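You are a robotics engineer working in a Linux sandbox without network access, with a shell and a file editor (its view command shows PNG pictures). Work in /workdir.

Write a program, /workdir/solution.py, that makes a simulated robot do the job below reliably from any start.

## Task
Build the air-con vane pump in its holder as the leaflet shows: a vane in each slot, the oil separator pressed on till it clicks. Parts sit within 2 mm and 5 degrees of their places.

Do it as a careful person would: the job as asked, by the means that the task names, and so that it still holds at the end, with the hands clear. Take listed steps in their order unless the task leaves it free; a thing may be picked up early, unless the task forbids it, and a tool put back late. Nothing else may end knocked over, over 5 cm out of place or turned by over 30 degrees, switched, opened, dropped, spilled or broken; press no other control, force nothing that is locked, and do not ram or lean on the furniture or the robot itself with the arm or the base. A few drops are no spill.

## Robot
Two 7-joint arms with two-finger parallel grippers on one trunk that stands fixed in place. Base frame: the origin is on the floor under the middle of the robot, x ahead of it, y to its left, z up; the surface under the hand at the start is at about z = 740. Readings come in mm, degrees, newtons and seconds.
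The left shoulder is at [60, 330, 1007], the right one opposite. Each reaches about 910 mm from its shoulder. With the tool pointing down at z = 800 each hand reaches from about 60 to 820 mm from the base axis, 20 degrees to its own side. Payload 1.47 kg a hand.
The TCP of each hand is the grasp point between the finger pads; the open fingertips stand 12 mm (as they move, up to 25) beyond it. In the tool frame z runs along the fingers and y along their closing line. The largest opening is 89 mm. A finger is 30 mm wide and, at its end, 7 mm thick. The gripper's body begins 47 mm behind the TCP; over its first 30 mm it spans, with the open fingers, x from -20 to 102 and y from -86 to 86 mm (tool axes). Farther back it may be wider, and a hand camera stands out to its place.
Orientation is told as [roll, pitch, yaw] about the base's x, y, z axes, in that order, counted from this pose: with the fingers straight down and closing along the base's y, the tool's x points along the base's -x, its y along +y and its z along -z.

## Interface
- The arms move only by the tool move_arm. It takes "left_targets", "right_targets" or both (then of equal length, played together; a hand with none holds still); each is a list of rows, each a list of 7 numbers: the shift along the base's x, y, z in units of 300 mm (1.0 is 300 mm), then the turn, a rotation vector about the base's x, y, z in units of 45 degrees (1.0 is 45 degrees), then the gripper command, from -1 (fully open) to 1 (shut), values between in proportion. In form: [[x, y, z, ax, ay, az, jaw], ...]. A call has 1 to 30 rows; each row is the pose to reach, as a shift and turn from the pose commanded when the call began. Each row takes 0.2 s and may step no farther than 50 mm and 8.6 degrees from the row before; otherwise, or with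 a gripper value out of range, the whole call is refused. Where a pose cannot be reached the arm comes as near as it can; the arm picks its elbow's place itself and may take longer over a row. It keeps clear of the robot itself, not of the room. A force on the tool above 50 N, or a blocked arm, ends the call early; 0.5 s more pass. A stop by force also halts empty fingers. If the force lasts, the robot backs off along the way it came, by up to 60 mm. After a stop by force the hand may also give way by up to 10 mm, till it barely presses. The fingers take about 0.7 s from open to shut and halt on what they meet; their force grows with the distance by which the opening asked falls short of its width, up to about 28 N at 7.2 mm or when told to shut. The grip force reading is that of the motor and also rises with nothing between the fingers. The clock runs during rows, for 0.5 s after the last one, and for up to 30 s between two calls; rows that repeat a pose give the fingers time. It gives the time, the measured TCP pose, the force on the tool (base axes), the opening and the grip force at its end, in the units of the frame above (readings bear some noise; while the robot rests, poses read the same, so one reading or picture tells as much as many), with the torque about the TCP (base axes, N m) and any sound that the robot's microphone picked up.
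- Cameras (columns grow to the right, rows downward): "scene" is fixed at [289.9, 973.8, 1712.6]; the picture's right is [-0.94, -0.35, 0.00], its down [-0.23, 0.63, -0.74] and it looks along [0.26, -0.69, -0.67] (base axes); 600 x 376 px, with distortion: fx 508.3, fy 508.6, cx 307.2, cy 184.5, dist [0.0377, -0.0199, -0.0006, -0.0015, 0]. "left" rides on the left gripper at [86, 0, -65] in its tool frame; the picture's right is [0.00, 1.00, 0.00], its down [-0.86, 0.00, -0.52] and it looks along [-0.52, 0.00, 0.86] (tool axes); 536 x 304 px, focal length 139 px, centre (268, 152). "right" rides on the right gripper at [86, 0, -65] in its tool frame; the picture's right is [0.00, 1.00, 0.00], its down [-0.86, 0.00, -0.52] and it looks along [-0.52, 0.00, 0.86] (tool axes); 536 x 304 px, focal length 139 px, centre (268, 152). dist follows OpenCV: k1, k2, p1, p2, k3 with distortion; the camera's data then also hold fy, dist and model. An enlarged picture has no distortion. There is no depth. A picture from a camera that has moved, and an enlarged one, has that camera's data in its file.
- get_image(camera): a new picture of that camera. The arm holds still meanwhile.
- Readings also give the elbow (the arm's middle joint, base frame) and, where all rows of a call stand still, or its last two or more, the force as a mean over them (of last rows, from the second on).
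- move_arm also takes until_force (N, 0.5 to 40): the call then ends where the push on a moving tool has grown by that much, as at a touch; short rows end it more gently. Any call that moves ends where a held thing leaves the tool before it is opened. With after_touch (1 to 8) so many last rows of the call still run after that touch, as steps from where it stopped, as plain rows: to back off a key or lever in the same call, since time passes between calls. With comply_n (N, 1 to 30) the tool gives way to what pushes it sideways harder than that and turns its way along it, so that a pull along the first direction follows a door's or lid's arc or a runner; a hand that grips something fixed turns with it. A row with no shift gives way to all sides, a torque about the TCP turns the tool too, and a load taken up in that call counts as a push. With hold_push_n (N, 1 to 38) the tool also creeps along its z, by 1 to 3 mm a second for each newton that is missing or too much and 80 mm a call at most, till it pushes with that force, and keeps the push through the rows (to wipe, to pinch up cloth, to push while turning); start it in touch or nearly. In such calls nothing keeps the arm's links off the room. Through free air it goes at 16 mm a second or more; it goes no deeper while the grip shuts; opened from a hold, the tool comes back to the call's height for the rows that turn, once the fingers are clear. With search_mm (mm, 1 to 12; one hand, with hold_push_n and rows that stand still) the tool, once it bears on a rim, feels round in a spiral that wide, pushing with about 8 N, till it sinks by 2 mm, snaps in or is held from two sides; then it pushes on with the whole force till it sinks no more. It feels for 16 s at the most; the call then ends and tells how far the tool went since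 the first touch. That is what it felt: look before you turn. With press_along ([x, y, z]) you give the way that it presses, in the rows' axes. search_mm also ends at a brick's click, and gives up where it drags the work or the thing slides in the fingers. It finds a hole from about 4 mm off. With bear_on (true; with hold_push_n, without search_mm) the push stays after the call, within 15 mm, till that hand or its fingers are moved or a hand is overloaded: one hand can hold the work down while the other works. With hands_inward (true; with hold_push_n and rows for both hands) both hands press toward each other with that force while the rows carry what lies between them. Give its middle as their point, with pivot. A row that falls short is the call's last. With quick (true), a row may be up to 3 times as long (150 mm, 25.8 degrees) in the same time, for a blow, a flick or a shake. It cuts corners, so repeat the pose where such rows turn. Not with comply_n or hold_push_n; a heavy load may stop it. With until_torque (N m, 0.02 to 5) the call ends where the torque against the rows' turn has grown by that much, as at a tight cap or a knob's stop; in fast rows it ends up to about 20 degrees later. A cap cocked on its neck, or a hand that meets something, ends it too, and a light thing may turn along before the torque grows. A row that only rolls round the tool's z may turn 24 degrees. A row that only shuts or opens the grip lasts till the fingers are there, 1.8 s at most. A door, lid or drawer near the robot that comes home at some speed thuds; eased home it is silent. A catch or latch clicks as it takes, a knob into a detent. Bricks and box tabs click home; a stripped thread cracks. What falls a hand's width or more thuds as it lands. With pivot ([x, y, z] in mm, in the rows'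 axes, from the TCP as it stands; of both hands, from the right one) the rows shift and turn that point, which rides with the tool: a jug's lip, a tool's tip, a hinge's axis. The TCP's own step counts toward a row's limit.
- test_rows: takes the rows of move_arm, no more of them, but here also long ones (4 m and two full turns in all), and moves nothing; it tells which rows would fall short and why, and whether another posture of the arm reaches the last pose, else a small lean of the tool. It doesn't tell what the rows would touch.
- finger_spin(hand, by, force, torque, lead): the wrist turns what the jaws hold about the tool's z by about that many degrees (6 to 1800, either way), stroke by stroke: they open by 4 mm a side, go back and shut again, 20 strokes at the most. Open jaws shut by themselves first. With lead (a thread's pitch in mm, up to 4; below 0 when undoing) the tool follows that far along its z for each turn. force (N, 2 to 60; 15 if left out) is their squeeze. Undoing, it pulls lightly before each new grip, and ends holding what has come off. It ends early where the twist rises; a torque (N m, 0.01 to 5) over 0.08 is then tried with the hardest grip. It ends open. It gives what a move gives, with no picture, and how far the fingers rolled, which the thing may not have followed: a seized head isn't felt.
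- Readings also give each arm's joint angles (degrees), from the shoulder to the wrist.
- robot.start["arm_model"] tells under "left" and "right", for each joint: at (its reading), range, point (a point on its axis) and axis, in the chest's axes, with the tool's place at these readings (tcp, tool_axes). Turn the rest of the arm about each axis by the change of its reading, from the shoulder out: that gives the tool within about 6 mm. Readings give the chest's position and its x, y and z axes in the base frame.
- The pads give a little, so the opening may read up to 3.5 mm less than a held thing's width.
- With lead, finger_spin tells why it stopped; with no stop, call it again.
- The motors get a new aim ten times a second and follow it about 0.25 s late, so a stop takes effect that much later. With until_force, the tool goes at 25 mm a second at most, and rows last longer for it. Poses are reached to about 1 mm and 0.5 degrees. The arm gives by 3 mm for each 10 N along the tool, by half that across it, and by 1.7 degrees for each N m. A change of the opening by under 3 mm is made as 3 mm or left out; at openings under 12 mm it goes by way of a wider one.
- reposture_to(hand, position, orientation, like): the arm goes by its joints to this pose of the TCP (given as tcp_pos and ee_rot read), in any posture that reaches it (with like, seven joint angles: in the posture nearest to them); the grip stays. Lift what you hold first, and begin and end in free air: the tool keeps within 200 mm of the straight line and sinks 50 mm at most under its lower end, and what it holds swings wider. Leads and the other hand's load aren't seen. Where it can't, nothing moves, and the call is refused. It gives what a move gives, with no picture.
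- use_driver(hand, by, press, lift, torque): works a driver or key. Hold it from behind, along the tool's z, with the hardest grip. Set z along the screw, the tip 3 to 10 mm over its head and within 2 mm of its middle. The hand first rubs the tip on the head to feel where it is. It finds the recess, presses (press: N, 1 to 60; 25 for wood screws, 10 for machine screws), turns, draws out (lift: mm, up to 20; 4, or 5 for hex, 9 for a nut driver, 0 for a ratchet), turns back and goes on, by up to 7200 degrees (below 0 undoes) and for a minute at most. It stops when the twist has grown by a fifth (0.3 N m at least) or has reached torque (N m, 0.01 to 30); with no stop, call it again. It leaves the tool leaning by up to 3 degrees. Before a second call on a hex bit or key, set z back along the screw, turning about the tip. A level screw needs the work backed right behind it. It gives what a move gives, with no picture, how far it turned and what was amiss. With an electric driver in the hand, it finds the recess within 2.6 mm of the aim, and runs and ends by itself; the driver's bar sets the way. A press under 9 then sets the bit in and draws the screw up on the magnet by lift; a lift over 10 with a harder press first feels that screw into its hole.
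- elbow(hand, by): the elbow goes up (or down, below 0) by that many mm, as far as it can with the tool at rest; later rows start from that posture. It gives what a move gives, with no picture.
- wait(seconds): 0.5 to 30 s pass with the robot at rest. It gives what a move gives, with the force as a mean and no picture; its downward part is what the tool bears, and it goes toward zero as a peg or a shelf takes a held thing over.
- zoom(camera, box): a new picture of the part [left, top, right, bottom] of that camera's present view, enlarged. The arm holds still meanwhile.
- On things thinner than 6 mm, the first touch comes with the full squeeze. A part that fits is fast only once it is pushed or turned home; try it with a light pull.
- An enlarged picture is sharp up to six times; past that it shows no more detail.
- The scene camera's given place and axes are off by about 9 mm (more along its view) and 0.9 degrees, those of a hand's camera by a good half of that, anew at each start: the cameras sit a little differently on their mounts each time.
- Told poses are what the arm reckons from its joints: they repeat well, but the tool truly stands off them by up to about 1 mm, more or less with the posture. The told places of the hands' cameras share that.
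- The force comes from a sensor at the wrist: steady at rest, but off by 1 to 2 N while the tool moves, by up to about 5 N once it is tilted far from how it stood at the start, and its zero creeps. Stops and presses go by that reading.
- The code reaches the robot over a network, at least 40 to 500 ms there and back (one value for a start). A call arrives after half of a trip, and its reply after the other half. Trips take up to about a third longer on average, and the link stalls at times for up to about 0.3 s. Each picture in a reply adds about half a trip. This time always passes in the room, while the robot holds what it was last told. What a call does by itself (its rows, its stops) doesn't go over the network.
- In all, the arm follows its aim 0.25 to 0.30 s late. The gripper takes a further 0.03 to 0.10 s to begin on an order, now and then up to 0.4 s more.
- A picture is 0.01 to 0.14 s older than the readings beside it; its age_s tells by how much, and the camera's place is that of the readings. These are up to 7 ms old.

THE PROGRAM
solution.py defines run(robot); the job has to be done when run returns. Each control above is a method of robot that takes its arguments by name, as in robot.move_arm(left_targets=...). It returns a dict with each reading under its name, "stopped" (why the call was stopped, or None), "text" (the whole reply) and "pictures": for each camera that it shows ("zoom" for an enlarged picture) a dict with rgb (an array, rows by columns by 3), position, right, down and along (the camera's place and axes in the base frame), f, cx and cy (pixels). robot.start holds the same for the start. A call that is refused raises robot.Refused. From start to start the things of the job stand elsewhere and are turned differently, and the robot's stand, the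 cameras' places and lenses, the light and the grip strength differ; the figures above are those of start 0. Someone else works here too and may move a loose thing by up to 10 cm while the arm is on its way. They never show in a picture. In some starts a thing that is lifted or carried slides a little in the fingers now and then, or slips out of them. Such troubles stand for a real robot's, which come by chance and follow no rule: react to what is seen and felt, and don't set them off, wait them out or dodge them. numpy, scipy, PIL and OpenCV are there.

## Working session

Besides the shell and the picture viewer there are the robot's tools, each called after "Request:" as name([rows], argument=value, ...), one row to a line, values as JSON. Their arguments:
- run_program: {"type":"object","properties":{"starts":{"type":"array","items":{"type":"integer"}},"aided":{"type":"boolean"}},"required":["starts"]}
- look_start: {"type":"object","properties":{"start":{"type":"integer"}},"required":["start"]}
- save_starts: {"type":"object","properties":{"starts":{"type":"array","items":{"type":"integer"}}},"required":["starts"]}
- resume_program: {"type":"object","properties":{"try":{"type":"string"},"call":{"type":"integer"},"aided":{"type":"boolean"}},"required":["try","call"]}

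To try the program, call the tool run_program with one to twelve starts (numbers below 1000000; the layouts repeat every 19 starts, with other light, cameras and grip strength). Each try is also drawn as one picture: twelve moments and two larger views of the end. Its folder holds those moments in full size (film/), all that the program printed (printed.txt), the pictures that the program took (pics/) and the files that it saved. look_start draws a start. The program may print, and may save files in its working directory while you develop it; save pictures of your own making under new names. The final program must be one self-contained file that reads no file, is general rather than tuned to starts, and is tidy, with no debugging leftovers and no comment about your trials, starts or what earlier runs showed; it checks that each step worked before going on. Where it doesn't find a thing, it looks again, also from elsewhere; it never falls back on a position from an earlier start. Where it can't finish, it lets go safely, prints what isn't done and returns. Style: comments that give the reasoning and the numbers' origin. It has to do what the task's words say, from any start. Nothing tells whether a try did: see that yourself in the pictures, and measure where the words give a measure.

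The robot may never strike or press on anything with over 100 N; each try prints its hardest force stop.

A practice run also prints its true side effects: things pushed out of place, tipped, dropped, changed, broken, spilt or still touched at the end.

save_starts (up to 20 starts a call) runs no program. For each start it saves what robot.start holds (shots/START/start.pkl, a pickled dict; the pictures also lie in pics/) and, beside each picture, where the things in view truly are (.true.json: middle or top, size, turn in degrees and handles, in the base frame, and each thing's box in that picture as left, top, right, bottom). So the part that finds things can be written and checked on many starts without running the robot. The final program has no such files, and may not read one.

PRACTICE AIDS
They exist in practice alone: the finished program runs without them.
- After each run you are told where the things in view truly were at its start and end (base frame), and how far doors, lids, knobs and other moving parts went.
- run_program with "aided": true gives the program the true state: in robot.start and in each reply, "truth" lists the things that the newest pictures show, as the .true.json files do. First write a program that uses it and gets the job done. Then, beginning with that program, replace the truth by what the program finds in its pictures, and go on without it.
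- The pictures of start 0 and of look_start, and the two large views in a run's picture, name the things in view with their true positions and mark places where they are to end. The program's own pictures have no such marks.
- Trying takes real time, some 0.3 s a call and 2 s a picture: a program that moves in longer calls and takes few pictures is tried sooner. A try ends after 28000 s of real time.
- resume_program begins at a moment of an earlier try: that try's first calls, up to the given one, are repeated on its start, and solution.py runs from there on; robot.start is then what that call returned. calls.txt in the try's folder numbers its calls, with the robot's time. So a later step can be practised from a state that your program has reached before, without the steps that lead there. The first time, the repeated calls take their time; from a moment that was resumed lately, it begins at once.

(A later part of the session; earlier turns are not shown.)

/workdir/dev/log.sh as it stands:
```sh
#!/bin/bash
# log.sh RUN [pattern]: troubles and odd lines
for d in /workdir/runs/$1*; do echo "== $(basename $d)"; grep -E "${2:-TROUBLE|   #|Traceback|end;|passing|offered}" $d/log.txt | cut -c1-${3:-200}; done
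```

Request:
run_program(starts=[104,80,82,84,86,87])

```text
start 104: the program ran to its end; ended at 808 s after 521 calls; force stops 0; side effects: none; picture: runs/019_start104/film.png
truly, at the start (base frame, mm): dowel pin middle [627.0, 255.0, 779.0], turned -90.0 degrees; dowel pin middle [682.0, 255.0, 779.0], turned -90.0 degrees; oval-bore cylinder middle [690.0, 362.0, 770.0], turned 137.0 degrees; slotted rotor middle [825.0, 347.0, 799.0], turned 126.0 degrees; sliding vane middle [647.0, 40.0, 770.0], turned -90.0 degrees; sliding vane middle [647.0, 2.0, 770.0], turned -90.0 degrees; sliding vane middle [647.0, -36.0, 770.0], turned -90.0 degrees; sliding vane middle [647.0, -74.0, 770.0], turned -90.0 degrees; sliding vane middle [647.0, -112.0, 770.0], turned -90.0 degrees; compressor rear plate middle [727.0, -200.0, 753.0], turned -120.0 degrees; oil separator middle [538.0, 21.0, 758.0], turned -48.0 degrees
truly, at the end (base frame, mm): dowel pin middle [735.0, 140.0, 816.0], turned -100.0 degrees; oval-bore cylinder middle [697.0, 140.0, 816.0], turned 90.0 degrees; slotted rotor middle [696.0, 140.0, 805.0], turned 123.0 degrees; compressor rear plate middle [696.0, 140.0, 847.0], turned -91.0 degrees; oil separator middle [696.0, 140.0, 864.0], turned -34.0 degrees
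The pump is built.

start 80: the program ran to its end; ended at 848 s after 600 calls; force stops 0; side effects: none; picture: runs/019_start80/film.png
truly, at the start (base frame, mm): dowel pin middle [627.0, 205.0, 779.0], turned -90.0 degrees; dowel pin middle [682.0, 205.0, 779.0], turned -90.0 degrees; oval-bore cylinder middle [556.0, 34.0, 766.0], turned -137.0 degrees; slotted rotor middle [564.0, 267.0, 787.0], turned -141.0 degrees; sliding vane middle [647.0, -10.0, 770.0], turned -90.0 degrees; sliding vane middle [647.0, -48.0, 770.0], turned -90.0 degrees; sliding vane middle [647.0, -86.0, 770.0], turned -90.0 degrees; sliding vane middle [647.0, -124.0, 770.0], turned -90.0 degrees; sliding vane middle [647.0, -162.0, 770.0], turned -90.0 degrees; compressor rear plate middle [730.0, -77.0, 765.0], turned -66.0 degrees; oil separator middle [645.0, -212.0, 758.0], turned -56.0 degrees
truly, at the end (base frame, mm): dowel pin middle [735.0, 87.0, 816.0], turned -109.0 degrees; oval-bore cylinder middle [697.0, 90.0, 816.0], turned -95.0 degrees; slotted rotor middle [697.0, 90.0, 805.0], turned -168.0 degrees; compressor rear plate middle [697.0, 90.0, 847.0], turned -95.0 degrees; oil separator middle [697.0, 90.0, 864.0], turned 27.0 degrees
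The pump is built.

start 82: the program ran to its end; ended at 1053 s after 688 calls; force stops 0; side effects: none; picture: runs/019_start82/film.png
truly, at the start (base frame, mm): dowel pin middle [527.0, 205.0, 779.0], turned -90.0 degrees; dowel pin middle [582.0, 205.0, 779.0], turned -90.0 degrees; oval-bore cylinder middle [496.0, 299.0, 770.0], turned -49.0 degrees; slotted rotor middle [709.0, 284.0, 799.0], turned -107.0 degrees; sliding vane middle [547.0, -10.0, 770.0], turned -90.0 degrees; sliding vane middle [547.0, -48.0, 770.0], turned -90.0 degrees; sliding vane middle [547.0, -86.0, 770.0], turned -90.0 degrees; sliding vane middle [547.0, -124.0, 770.0], turned -90.0 degrees; sliding vane middle [547.0, -162.0, 770.0], turned -90.0 degrees; compressor rear plate middle [637.0, -110.0, 765.0], turned -36.0 degrees; oil separator middle [722.0, 169.0, 770.0], turned 49.0 degrees; compressor front head middle [597.0, 90.0, 776.0], turned -90.0 degrees; red work board middle [627.0, 90.0, 766.0], turned -90.0 degrees
truly, at the end (base frame, mm): dowel pin middle [635.0, 90.0, 816.0], turned -91.0 degrees; oval-bore cylinder middle [597.0, 91.0, 816.0], turned -91.0 degrees; slotted rotor middle [597.0, 90.0, 805.0], turned -159.0 degrees; sliding vane middle [614.0, 86.0, 816.0], turned -16.0 degrees; sliding vane middle [607.0, 105.0, 816.0], turned -124.0 degrees; sliding vane middle [586.0, 104.0, 816.0], turned -51.0 degrees; sliding vane middle [581.0, 84.0, 816.0], turned 20.0 degrees; sliding vane middle [598.0, 74.0, 816.0], turned -87.0 degrees; compressor rear plate middle [597.0, 90.0, 847.0], turned -91.0 degrees; oil separator middle [597.0, 90.0, 864.0], turned 31.0 degrees; yellow patch lead middle [556.0, 840.0, 742.0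]
The pump is built.

start 84: the program ran to its end; ended at 512 s after 327 calls; force stops 0; side effects: none; picture: runs/019_start84/film.png
truly, at the start (base frame, mm): dowel pin middle [577.0, 55.0, 779.0], turned -90.0 degrees; dowel pin middle [632.0, 55.0, 779.0], turned -90.0 degrees; oval-bore cylinder middle [636.0, 175.0, 770.0], turned 45.0 degrees; slotted rotor middle [538.0, -10.0, 799.0], turned -175.0 degrees; sliding vane middle [597.0, -160.0, 770.0], turned -90.0 degrees; sliding vane middle [597.0, -198.0, 770.0], turned -90.0 degrees; sliding vane middle [597.0, -236.0, 770.0], turned -90.0 degrees; sliding vane middle [597.0, -274.0, 770.0], turned -90.0 degrees; sliding vane middle [597.0, -312.0, 770.0], turned -90.0 degrees; compressor rear plate middle [722.0, -185.0, 765.0], turned -90.0 degrees; oil separator middle [699.0, -311.0, 770.0], turned -61.0 degrees; compressor front head middle [647.0, -60.0, 776.0], turned -90.0 degrees
truly, at the end (base frame, mm): dowel pin middle [609.0, -60.0, 816.0], turned -105.0 degrees; oval-bore cylinder middle [646.0, -60.0, 816.0], turned 90.0 degrees; slotted rotor middle [538.0, -10.0, 799.0], turned -175.0 degrees; sliding vane middle [597.0, -160.0, 770.0], turned -90.0 degrees; sliding vane middle [597.0, -198.0, 770.0], turned -90.0 degrees; sliding vane middle [597.0, -236.0, 770.0], turned -90.0 degrees; sliding vane middle [597.0, -274.0, 770.0], turned -90.0 degrees; sliding vane middle [597.0, -312.0, 770.0], turned -90.0 degrees; compressor rear plate middle [722.0, -185.0, 765.0], turned -90.0 degrees; oil separator middle [699.0, -311.0, 770.0], turned -61.0 degrees; yellow patch lead middle [605.0, 690.0, 742.0]; yellow banana plug middle [738.0, 664.0,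 746.0], turned 90.0 degrees; yellow banana plug middle [738.0, 716.0, 746.0], turned 90.0 degrees
Stopped: the rotor couldn't be fitted.
Not fitted: rotor, vane 1, vane 2, vane 3, vane 4, vane 5, rear plate, oil separator.

start 86: the program ran to its end; ended at 1173 s after 672 calls; force stops 0; side effects: none; picture: runs/019_start86/film.png
truly, at the start (base frame, mm): dowel pin middle [577.0, 155.0, 779.0], turned -90.0 degrees; dowel pin middle [632.0, 155.0, 779.0], turned -90.0 degrees; oval-bore cylinder middle [563.0, 290.0, 770.0], turned 121.0 degrees; slotted rotor middle [667.0, -112.0, 799.0], turned -18.0 degrees; sliding vane middle [597.0, -60.0, 770.0], turned -90.0 degrees; sliding vane middle [597.0, -98.0, 770.0], turned -90.0 degrees; sliding vane middle [597.0, -136.0, 770.0], turned -90.0 degrees; sliding vane middle [597.0, -174.0, 770.0], turned -90.0 degrees; sliding vane middle [597.0, -212.0, 770.0], turned -90.0 degrees; compressor rear plate middle [773.0, -129.0, 765.0], turned 76.0 degrees; oil separator middle [742.0, -228.0, 770.0], turned -132.0 degrees; compressor front head middle [647.0, 40.0, 776.0], turned -90.0 degrees; red work board middle [677.0, 40.0, 766.0], turned -90.0 degrees
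truly, at the end (base frame, mm): dowel pin middle [609.0, 41.0, 816.0], turned -106.0 degrees; dowel pin middle [685.0, 40.0, 816.0], turned -106.0 degrees; oval-bore cylinder middle [647.0, 40.0, 816.0], turned 89.0 degrees; slotted rotor middle [647.0, 40.0, 805.0], turned -21.0 degrees; sliding vane middle [659.0, 56.0, 816.0], turned 51.0 degrees; sliding vane middle [636.0, 56.0, 816.0], turned -56.0 degrees; sliding vane middle [629.0, 35.0, 816.0], turned 15.0 degrees; sliding vane middle [646.0, 23.0, 816.0], turned -93.0 degrees; sliding vane middle [663.0, 34.0, 816.0], turned -21.0 degrees; compressor rear plate middle [647.0, 40.0, 847.0], turned 90.0 degrees; oil separator middle [647.0, 40.0, 864.0], turned -102.0 degrees; yellow patch lead middle [606.0, 790.0, 742.0]
The pump is built.

start 87: the program ran to its end; ended at 875 s after 542 calls; force stops 0; side effects: none; picture: runs/019_start87/film.png
truly, at the start (base frame, mm): dowel pin middle [577.0, 155.0, 779.0], turned -90.0 degrees; dowel pin middle [632.0, 155.0, 779.0], turned -90.0 degrees; oval-bore cylinder middle [536.0, 260.0, 770.0], turned 117.0 degrees; slotted rotor middle [790.0, 264.0, 799.0], turned 145.0 degrees; sliding vane middle [597.0, -60.0, 770.0], turned -90.0 degrees; sliding vane middle [597.0, -98.0, 770.0], turned -90.0 degrees; sliding vane middle [597.0, -136.0, 770.0], turned -90.0 degrees; sliding vane middle [597.0, -174.0, 770.0], turned -90.0 degrees; sliding vane middle [597.0, -212.0, 770.0], turned -90.0 degrees; compressor rear plate middle [678.0, -246.0, 763.0], turned -123.0 degrees; oil separator middle [541.0, 44.0, 770.0], turned 111.0 degrees; compressor front head middle [647.0, 40.0, 776.0], turned -90.0 degrees; red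 work board middle [677.0, 40.0, 766.0], turned -90.0 degrees
truly, at the end (base frame, mm): dowel pin middle [685.0, 39.0, 816.0], turned -105.0 degrees; oval-bore cylinder middle [646.0, 40.0, 816.0], turned 89.0 degrees; slotted rotor middle [647.0, 40.0, 805.0], turned 123.0 degrees; sliding vane middle [663.0, 34.0, 816.0], turned -21.0 degrees; sliding vane middle [657.0, 53.0, 816.0], turned -129.0 degrees; sliding vane middle [637.0, 54.0, 816.0], turned -57.0 degrees; sliding vane middle [629.0, 35.0, 816.0], turned 15.0 degrees; sliding vane middle [646.0, 23.0, 816.0], turned -93.0 degrees; compressor rear plate middle [646.0, 40.0, 847.0], turned -91.0 degrees; oil separator middle [646.0, 40.0, 864.0], turned 124.0 degrees; yellow patch lead middle [605.0, 790.0, 742.0]
The pump is built.
```

```bash
cd /workdir && dev/log.sh 019 "TROUBLE|Traceback|end;|passing|leant|blocked" 200; cat runs/019*/log.txt | grep "   #" | sed 's/^\[[^]]*\]//; s/[0-9.-]\+/N/g' | cut -c1-250 | sort | uniq -c | sort -rn | head; grep -n -A22 "inspect cyl" runs/019_start84/log.txt | cut -c1-170; grep patch runs/019_start84/log.txt | head -5
```

```text
== 019_start104
[516s c339 v51] TROUBLE the vane 3 has slipped out of the fingers
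[808s c521 v72] end; cpu 94.07 elbow min y -335.10
== 019_start80
[376s c265 v44] TROUBLE the rotor isn't where it was
[389s c274 v47] TROUBLE the rotor isn't where it was
[402s c283 v50] TROUBLE the rotor isn't where it was
[415s c292 v53] TROUBLE the rotor isn't where it was
[428s c301 v56] TROUBLE the rotor isn't where it was
[442s c310 v59] TROUBLE the rotor isn't where it was
[848s c600 v95] end; cpu 129.57 elbow min y -377.00
== 019_start82
[567s c378 v54] TROUBLE the vane 1 doesn't go in
[963s c633 v86] TROUBLE the oil separator isn't where it was
[1052s c688 v93] end; cpu 122.34 elbow min y -342.90
== 019_start84
[347s c220 v38] TROUBLE the cylinder isn't where it was
[412s c263 v46] TROUBLE the rotor isn't where it was
[426s c272 v49] TROUBLE the rotor isn't where it was
[439s c281 v52] TROUBLE the rotor isn't where it was
[453s c290 v55] TROUBLE the rotor isn't where it was
[466s c299 v58] TROUBLE the rotor isn't where it was
[480s c308 v61] TROUBLE the rotor isn't where it was
[493s c317 v64] TROUBLE the rotor isn't where it was
[507s c326 v67] TROUBLE the rotor isn't where it was
[512s c327 v67] end; cpu 88.23 elbow min y -456.00
== 019_start86
[353s c214 v35] TROUBLE the cylinder isn't where it was
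[497s c300 v48] TROUBLE the vane 1 has slipped out of the fingers
[542s c323 v53] passing [ 7.5   0.   48.75] 0.00 45.00 45.00
[554s c325 v53] TROUBLE the vane 1 has slipped out of the fingers
[598s c349 v58] TROUBLE the vane 1 can't change hands as it is held
[615s c354 v58]    # move_arm left joints allow a turn about the tool's z of: [10.0, -330.0] the left wrist leant on something, up to 19 N stopped in row 7 (left hand): the arm was blocked (hand on so
[615s c354 v58] TROUBLE the left arm didn't get there: stopped in row 7 (left hand): the arm was blocked (hand on something outside); the commanded pose is now the measured one
[617s c355 v58]    # move_arm left joints allow a turn about the tool's z of: [30.0, -320.0] the left wrist leant on something, up to 12 N
[653s c374 v60] passing [-7.06  0.   50.6 ] 8.00 49.00 41.00
[686s c391 v62] TROUBLE the fingers didn't shut on the vane 1
[745s c421 v67] passing [ 7.5  -0.   48.75] 0.00 44.95 44.95
[1173s c672 v96] end; cpu 135.28 elbow min y -415.00
== 019_start87
[875s c542 v77] end; cpu 100.43 elbow min y -403.10
   1492     # move_arm left joints allow a turn about the tool's z of: [N, N]
    636     # move_arm right joints allow a turn about the tool's z of: [N, N]
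     54     # move_arm left joints allow a turn about the tool's z of: [N, N] stopped in row N (left hand): the force on the tool changed by as much as was asked; the commanded pose now lies on the row's line, as far along as the tool got
     11     # move_arm right joints allow a turn about the tool's z of: [N, N] stopped in row N (right hand): the force on the tool changed by as much as was asked; the commanded pose now lies on the row's line, as far along as the tool got
      5     # move_arm left joints allow a turn about the tool's z of: [N, N] heard: snap
      1     # move_arm right joints allow a turn about the tool's z of: [N, N] heard: thud stopped in row N (right hand): the held thing left the tool; the commanded pose is now the measured one
      1     # move_arm left joints allow a turn about the tool's z of: [N, N] the left wrist leant on something, up to N N stopped in row N (left hand): the arm was blocked (hand on something outside); the commanded pose is now the measured one
      1     # move_arm left joints allow a turn about the tool's z of: [N, N] the left wrist leant on something, up to N N
      1     # move_arm left joints allow a turn about the tool's z of: [N, N] stopped in row N (left hand): the held thing left the tool; the commanded pose is now the measured one
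      1     # move_arm left joints allow a turn about the tool's z of: [N, N] heard: thud stopped in row N (left hand): the held thing left the tool; the commanded pose is now the measured one
243:[401s c258 v45] inspect cylinder [-0.29  0.02  0.05 -0.01  0.04  0.63] 0.62
244-[406s c259 v45]    # move_arm left joints allow a turn about the tool's z of: [210.0, -190.0]
245-[407s c260 v45]    # move_arm left joints allow a turn about the tool's z of: [210.0, -190.0]
246-[411s c261 v45]    # move_arm right joints allow a turn about the tool's z of: [210.0, -140.0]
247-[412s c263 v46] measure rotor [538.76 -10.07 750.64] [-0.    0.   40.85] 0.35
248-[412s c263 v46] TROUBLE the rotor isn't where it was
249-[414s c264 v46]    # move_arm right joints allow a turn about the tool's z of: [200.0, -140.0]
250-[417s c265 v46]    # move_arm right joints allow a turn about the tool's z of: [170.0, -180.0]
251-[420s c269 v48] ends 0.16 0.22
252-[420s c269 v48] ends 0.44 0.22
253-[420s c269 v48] patch [542.46  -8.39 780.  ] 2077 (0.47 [538.91 -10.03 798.26] 0.00 ['rotor'])
254-[425s c270 v48]    # move_arm right joints allow a turn about the tool's z of: [170.0, -180.0]
255-[426s c272 v49] measure rotor [538.64 -10.1  750.64] [ 0.   -0.   40.83] 0.40
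256-[426s c272 v49] TROUBLE the rotor isn't where it was
257-[428s c273 v49]    # move_arm right joints allow a turn about the tool's z of: [170.0, -180.0]
258-[430s c274 v49]    # move_arm right joints allow a turn about the tool's z of: [170.0, -180.0]
259-[433s c278 v51] ends 0.25 0.28
260-[433s c278 v51] ends 0.43 0.25
261-[433s c278 v51] patch [542.62  -8.23 780.  ] 2080 (0.48 [538.98  -9.85 798.25] 0.00 ['rotor'])
262-[438s c279 v51]    # move_arm right joints allow a turn about the tool's z of: [170.0, -180.0]
263-[439s c281 v52] measure rotor [538.56 -10.15 750.64] [ 0.   -0.   40.87] 0.36
264-[439s c281 v52] TROUBLE the rotor isn't where it was
265-[442s c282 v52]    # move_arm right joints allow a turn about the tool's z of: [170.0, -180.0]
[99s c60 v17] patch [ 721.38 -189.75  780.  ] 4074 (0.87 [ 723.   -185.33  764.85] 0.00 ['rear plate'])
[106s c62 v18] patch [505.61  34.45 780.  ] 988 (0.38 [531.94  -1.53 790.41] 0.00 ['rotor'])
[114s c64 v19] patch [ 699.08 -310.99  780.  ] 915 (0.89 [ 700.02 -311.73  769.89] 0.00 ['oil separator'])
[130s c70 v21] patch [633.12 178.57 780.  ] 2654 (0.65 [635.28 176.31 769.77] 0.00 ['cylinder'])
[137s c72 v22] patch [505.41 -39.86 780.  ] 893 (0.36 [529.15 -15.68 788.5 ] 0.00 ['rotor'])
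```

```bash
cd /workdir && ls && wc -l src/*.py && cat dev/dbg.py && cat dev/log.sh && cat dev/ed.py
```

```text
__pycache__
dev
pics
runs
shots
solution.py
src
src_v1
src_v2
start0
   362 src/a_geometry.py
   245 src/b_vision.py
   264 src/c_arm.py
   141 src/d_find.py
   251 src/e_plan.py
   326 src/f_bench.py
   499 src/g_job.py
  2088 total


# ======== debug hooks (never in the final program) ========
import pickle as _pk, time as _tm, sys as _sys, os as _os
np.set_printoptions(precision=2, suppress=True, linewidth=220)
_LOG = []
_F = open('log.txt', 'w')
_J = open('joints.txt', 'w')
_T = [0.0, 0]
def _fmt(w):
    if isinstance(w, (float, np.floating)): return f'{w:.2f}'
    if isinstance(w, tuple): return '(' + ' '.join(_fmt(x) for x in w) + ')'
    return str(w).replace('\n', ' | ')
def note(*words):
    print(f'[{_T[0]:.0f}s c{_T[1]} v{len(_LOG) - 1}]', *[_fmt(w) for w in words], file=_F, flush=True)
_vi = View.__init__
def _vinit(s, picture, arm):
    _vi(s, picture, arm); s.idx = len(_LOG)
    _LOG.append(dict(pic=picture, side=arm.side, tool=arm.tool, gap=arm.gap, mount=arm.mount, cast=arm.cast, fits=[], call=_T[1]))
View.__init__ = _vinit
_rf = refine
_NAMES = {v: k for k, v in list(globals().items()) if isinstance(v, Shape)}
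def refine(views, things, sigma, others=(), **k):
    before = [(_NAMES.get(t.shape), t.pose) for t in things]
    fr, sh = _rf(views, things, sigma, others, **k)
    for v in views:
        _LOG[v.idx]['tool2'] = v.tool
        _LOG[v.idx]['fits'].append(dict(before=before, after=fr, share=sh, others=[(_NAMES.get(t.shape), t.pose) for t in others if t not in things and t.shape in _NAMES]))
    return fr, sh
class _Rob:
    def __init__(s, r): s.r = r; s.start = r.start; s.Refused = r.Refused
    def __getattr__(s, n):
        f = getattr(s.r, n)
        def call(**k):
            rep = f(**k); _T[1] += 1; _T[0] = rep.get('time', _T[0])
            if 'right_elbow' in rep:
                _ELB.append(rep['right_elbow'][1])
                print(_T[1], n, *[np.round(rep[f'{a}_{b}']).astype(int).tolist() for a in ('left', 'right') for b in ('tcp_pos', 'joint angles', 'elbow')], file=_J, flush=True)
            if n != 'zoom':
                extra = [l for l in rep['text'].split('\n') if not l.startswith(('left_', 'right_', 'time', 'chest', 'stops so far'))]
                if ''.join(extra).strip(): note('   #', n, ' '.join(extra)[:260])
            if 'truth' in rep and n == 'zoom': _TRUTH.append((len(_LOG), rep['truth']))
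            return rep
        return call
_ELB = []; _TRUTH = []
_run = run
def run(robot):
    t0 = _tm.process_time()
    try:
        _run(_Rob(robot))
    except Exception:
        import traceback; note(traceback.format_exc()); print(traceback.format_exc()[-160:])
    finally:
        note('end; cpu', _tm.process_time() - t0, 'elbow min y', min(_ELB))
        _pk.dump(_LOG, open('log.pkl', 'wb')); _pk.dump(_TRUTH, open('truth.pkl', 'wb'))
#!/bin/bash
# log.sh RUN [pattern]: troubles and odd lines
for d in /workdir/runs/$1*; do echo "== $(basename $d)"; grep -E "${2:-TROUBLE|   #|Traceback|end;|passing|offered}" $d/log.txt | cut -c1-${3:-200}; done
def sub(f,a,b,n=1):
    f='/workdir/'+f; s=open(f).read(); assert a in s,(f,a); open(f,'w').write(s.replace(a,b,n))
def between(f,a,b,new):
    f='/workdir/'+f; s=open(f).read(); i=s.index(a); j=s.index(b,i) if b else len(s); open(f,'w').write(s[:i]+new+s[j:])
A,B,C,D,P,F,G=['src/'+n+'.py' for n in 'a_geometry b_vision c_arm d_find e_plan f_bench g_job'.split()]
```

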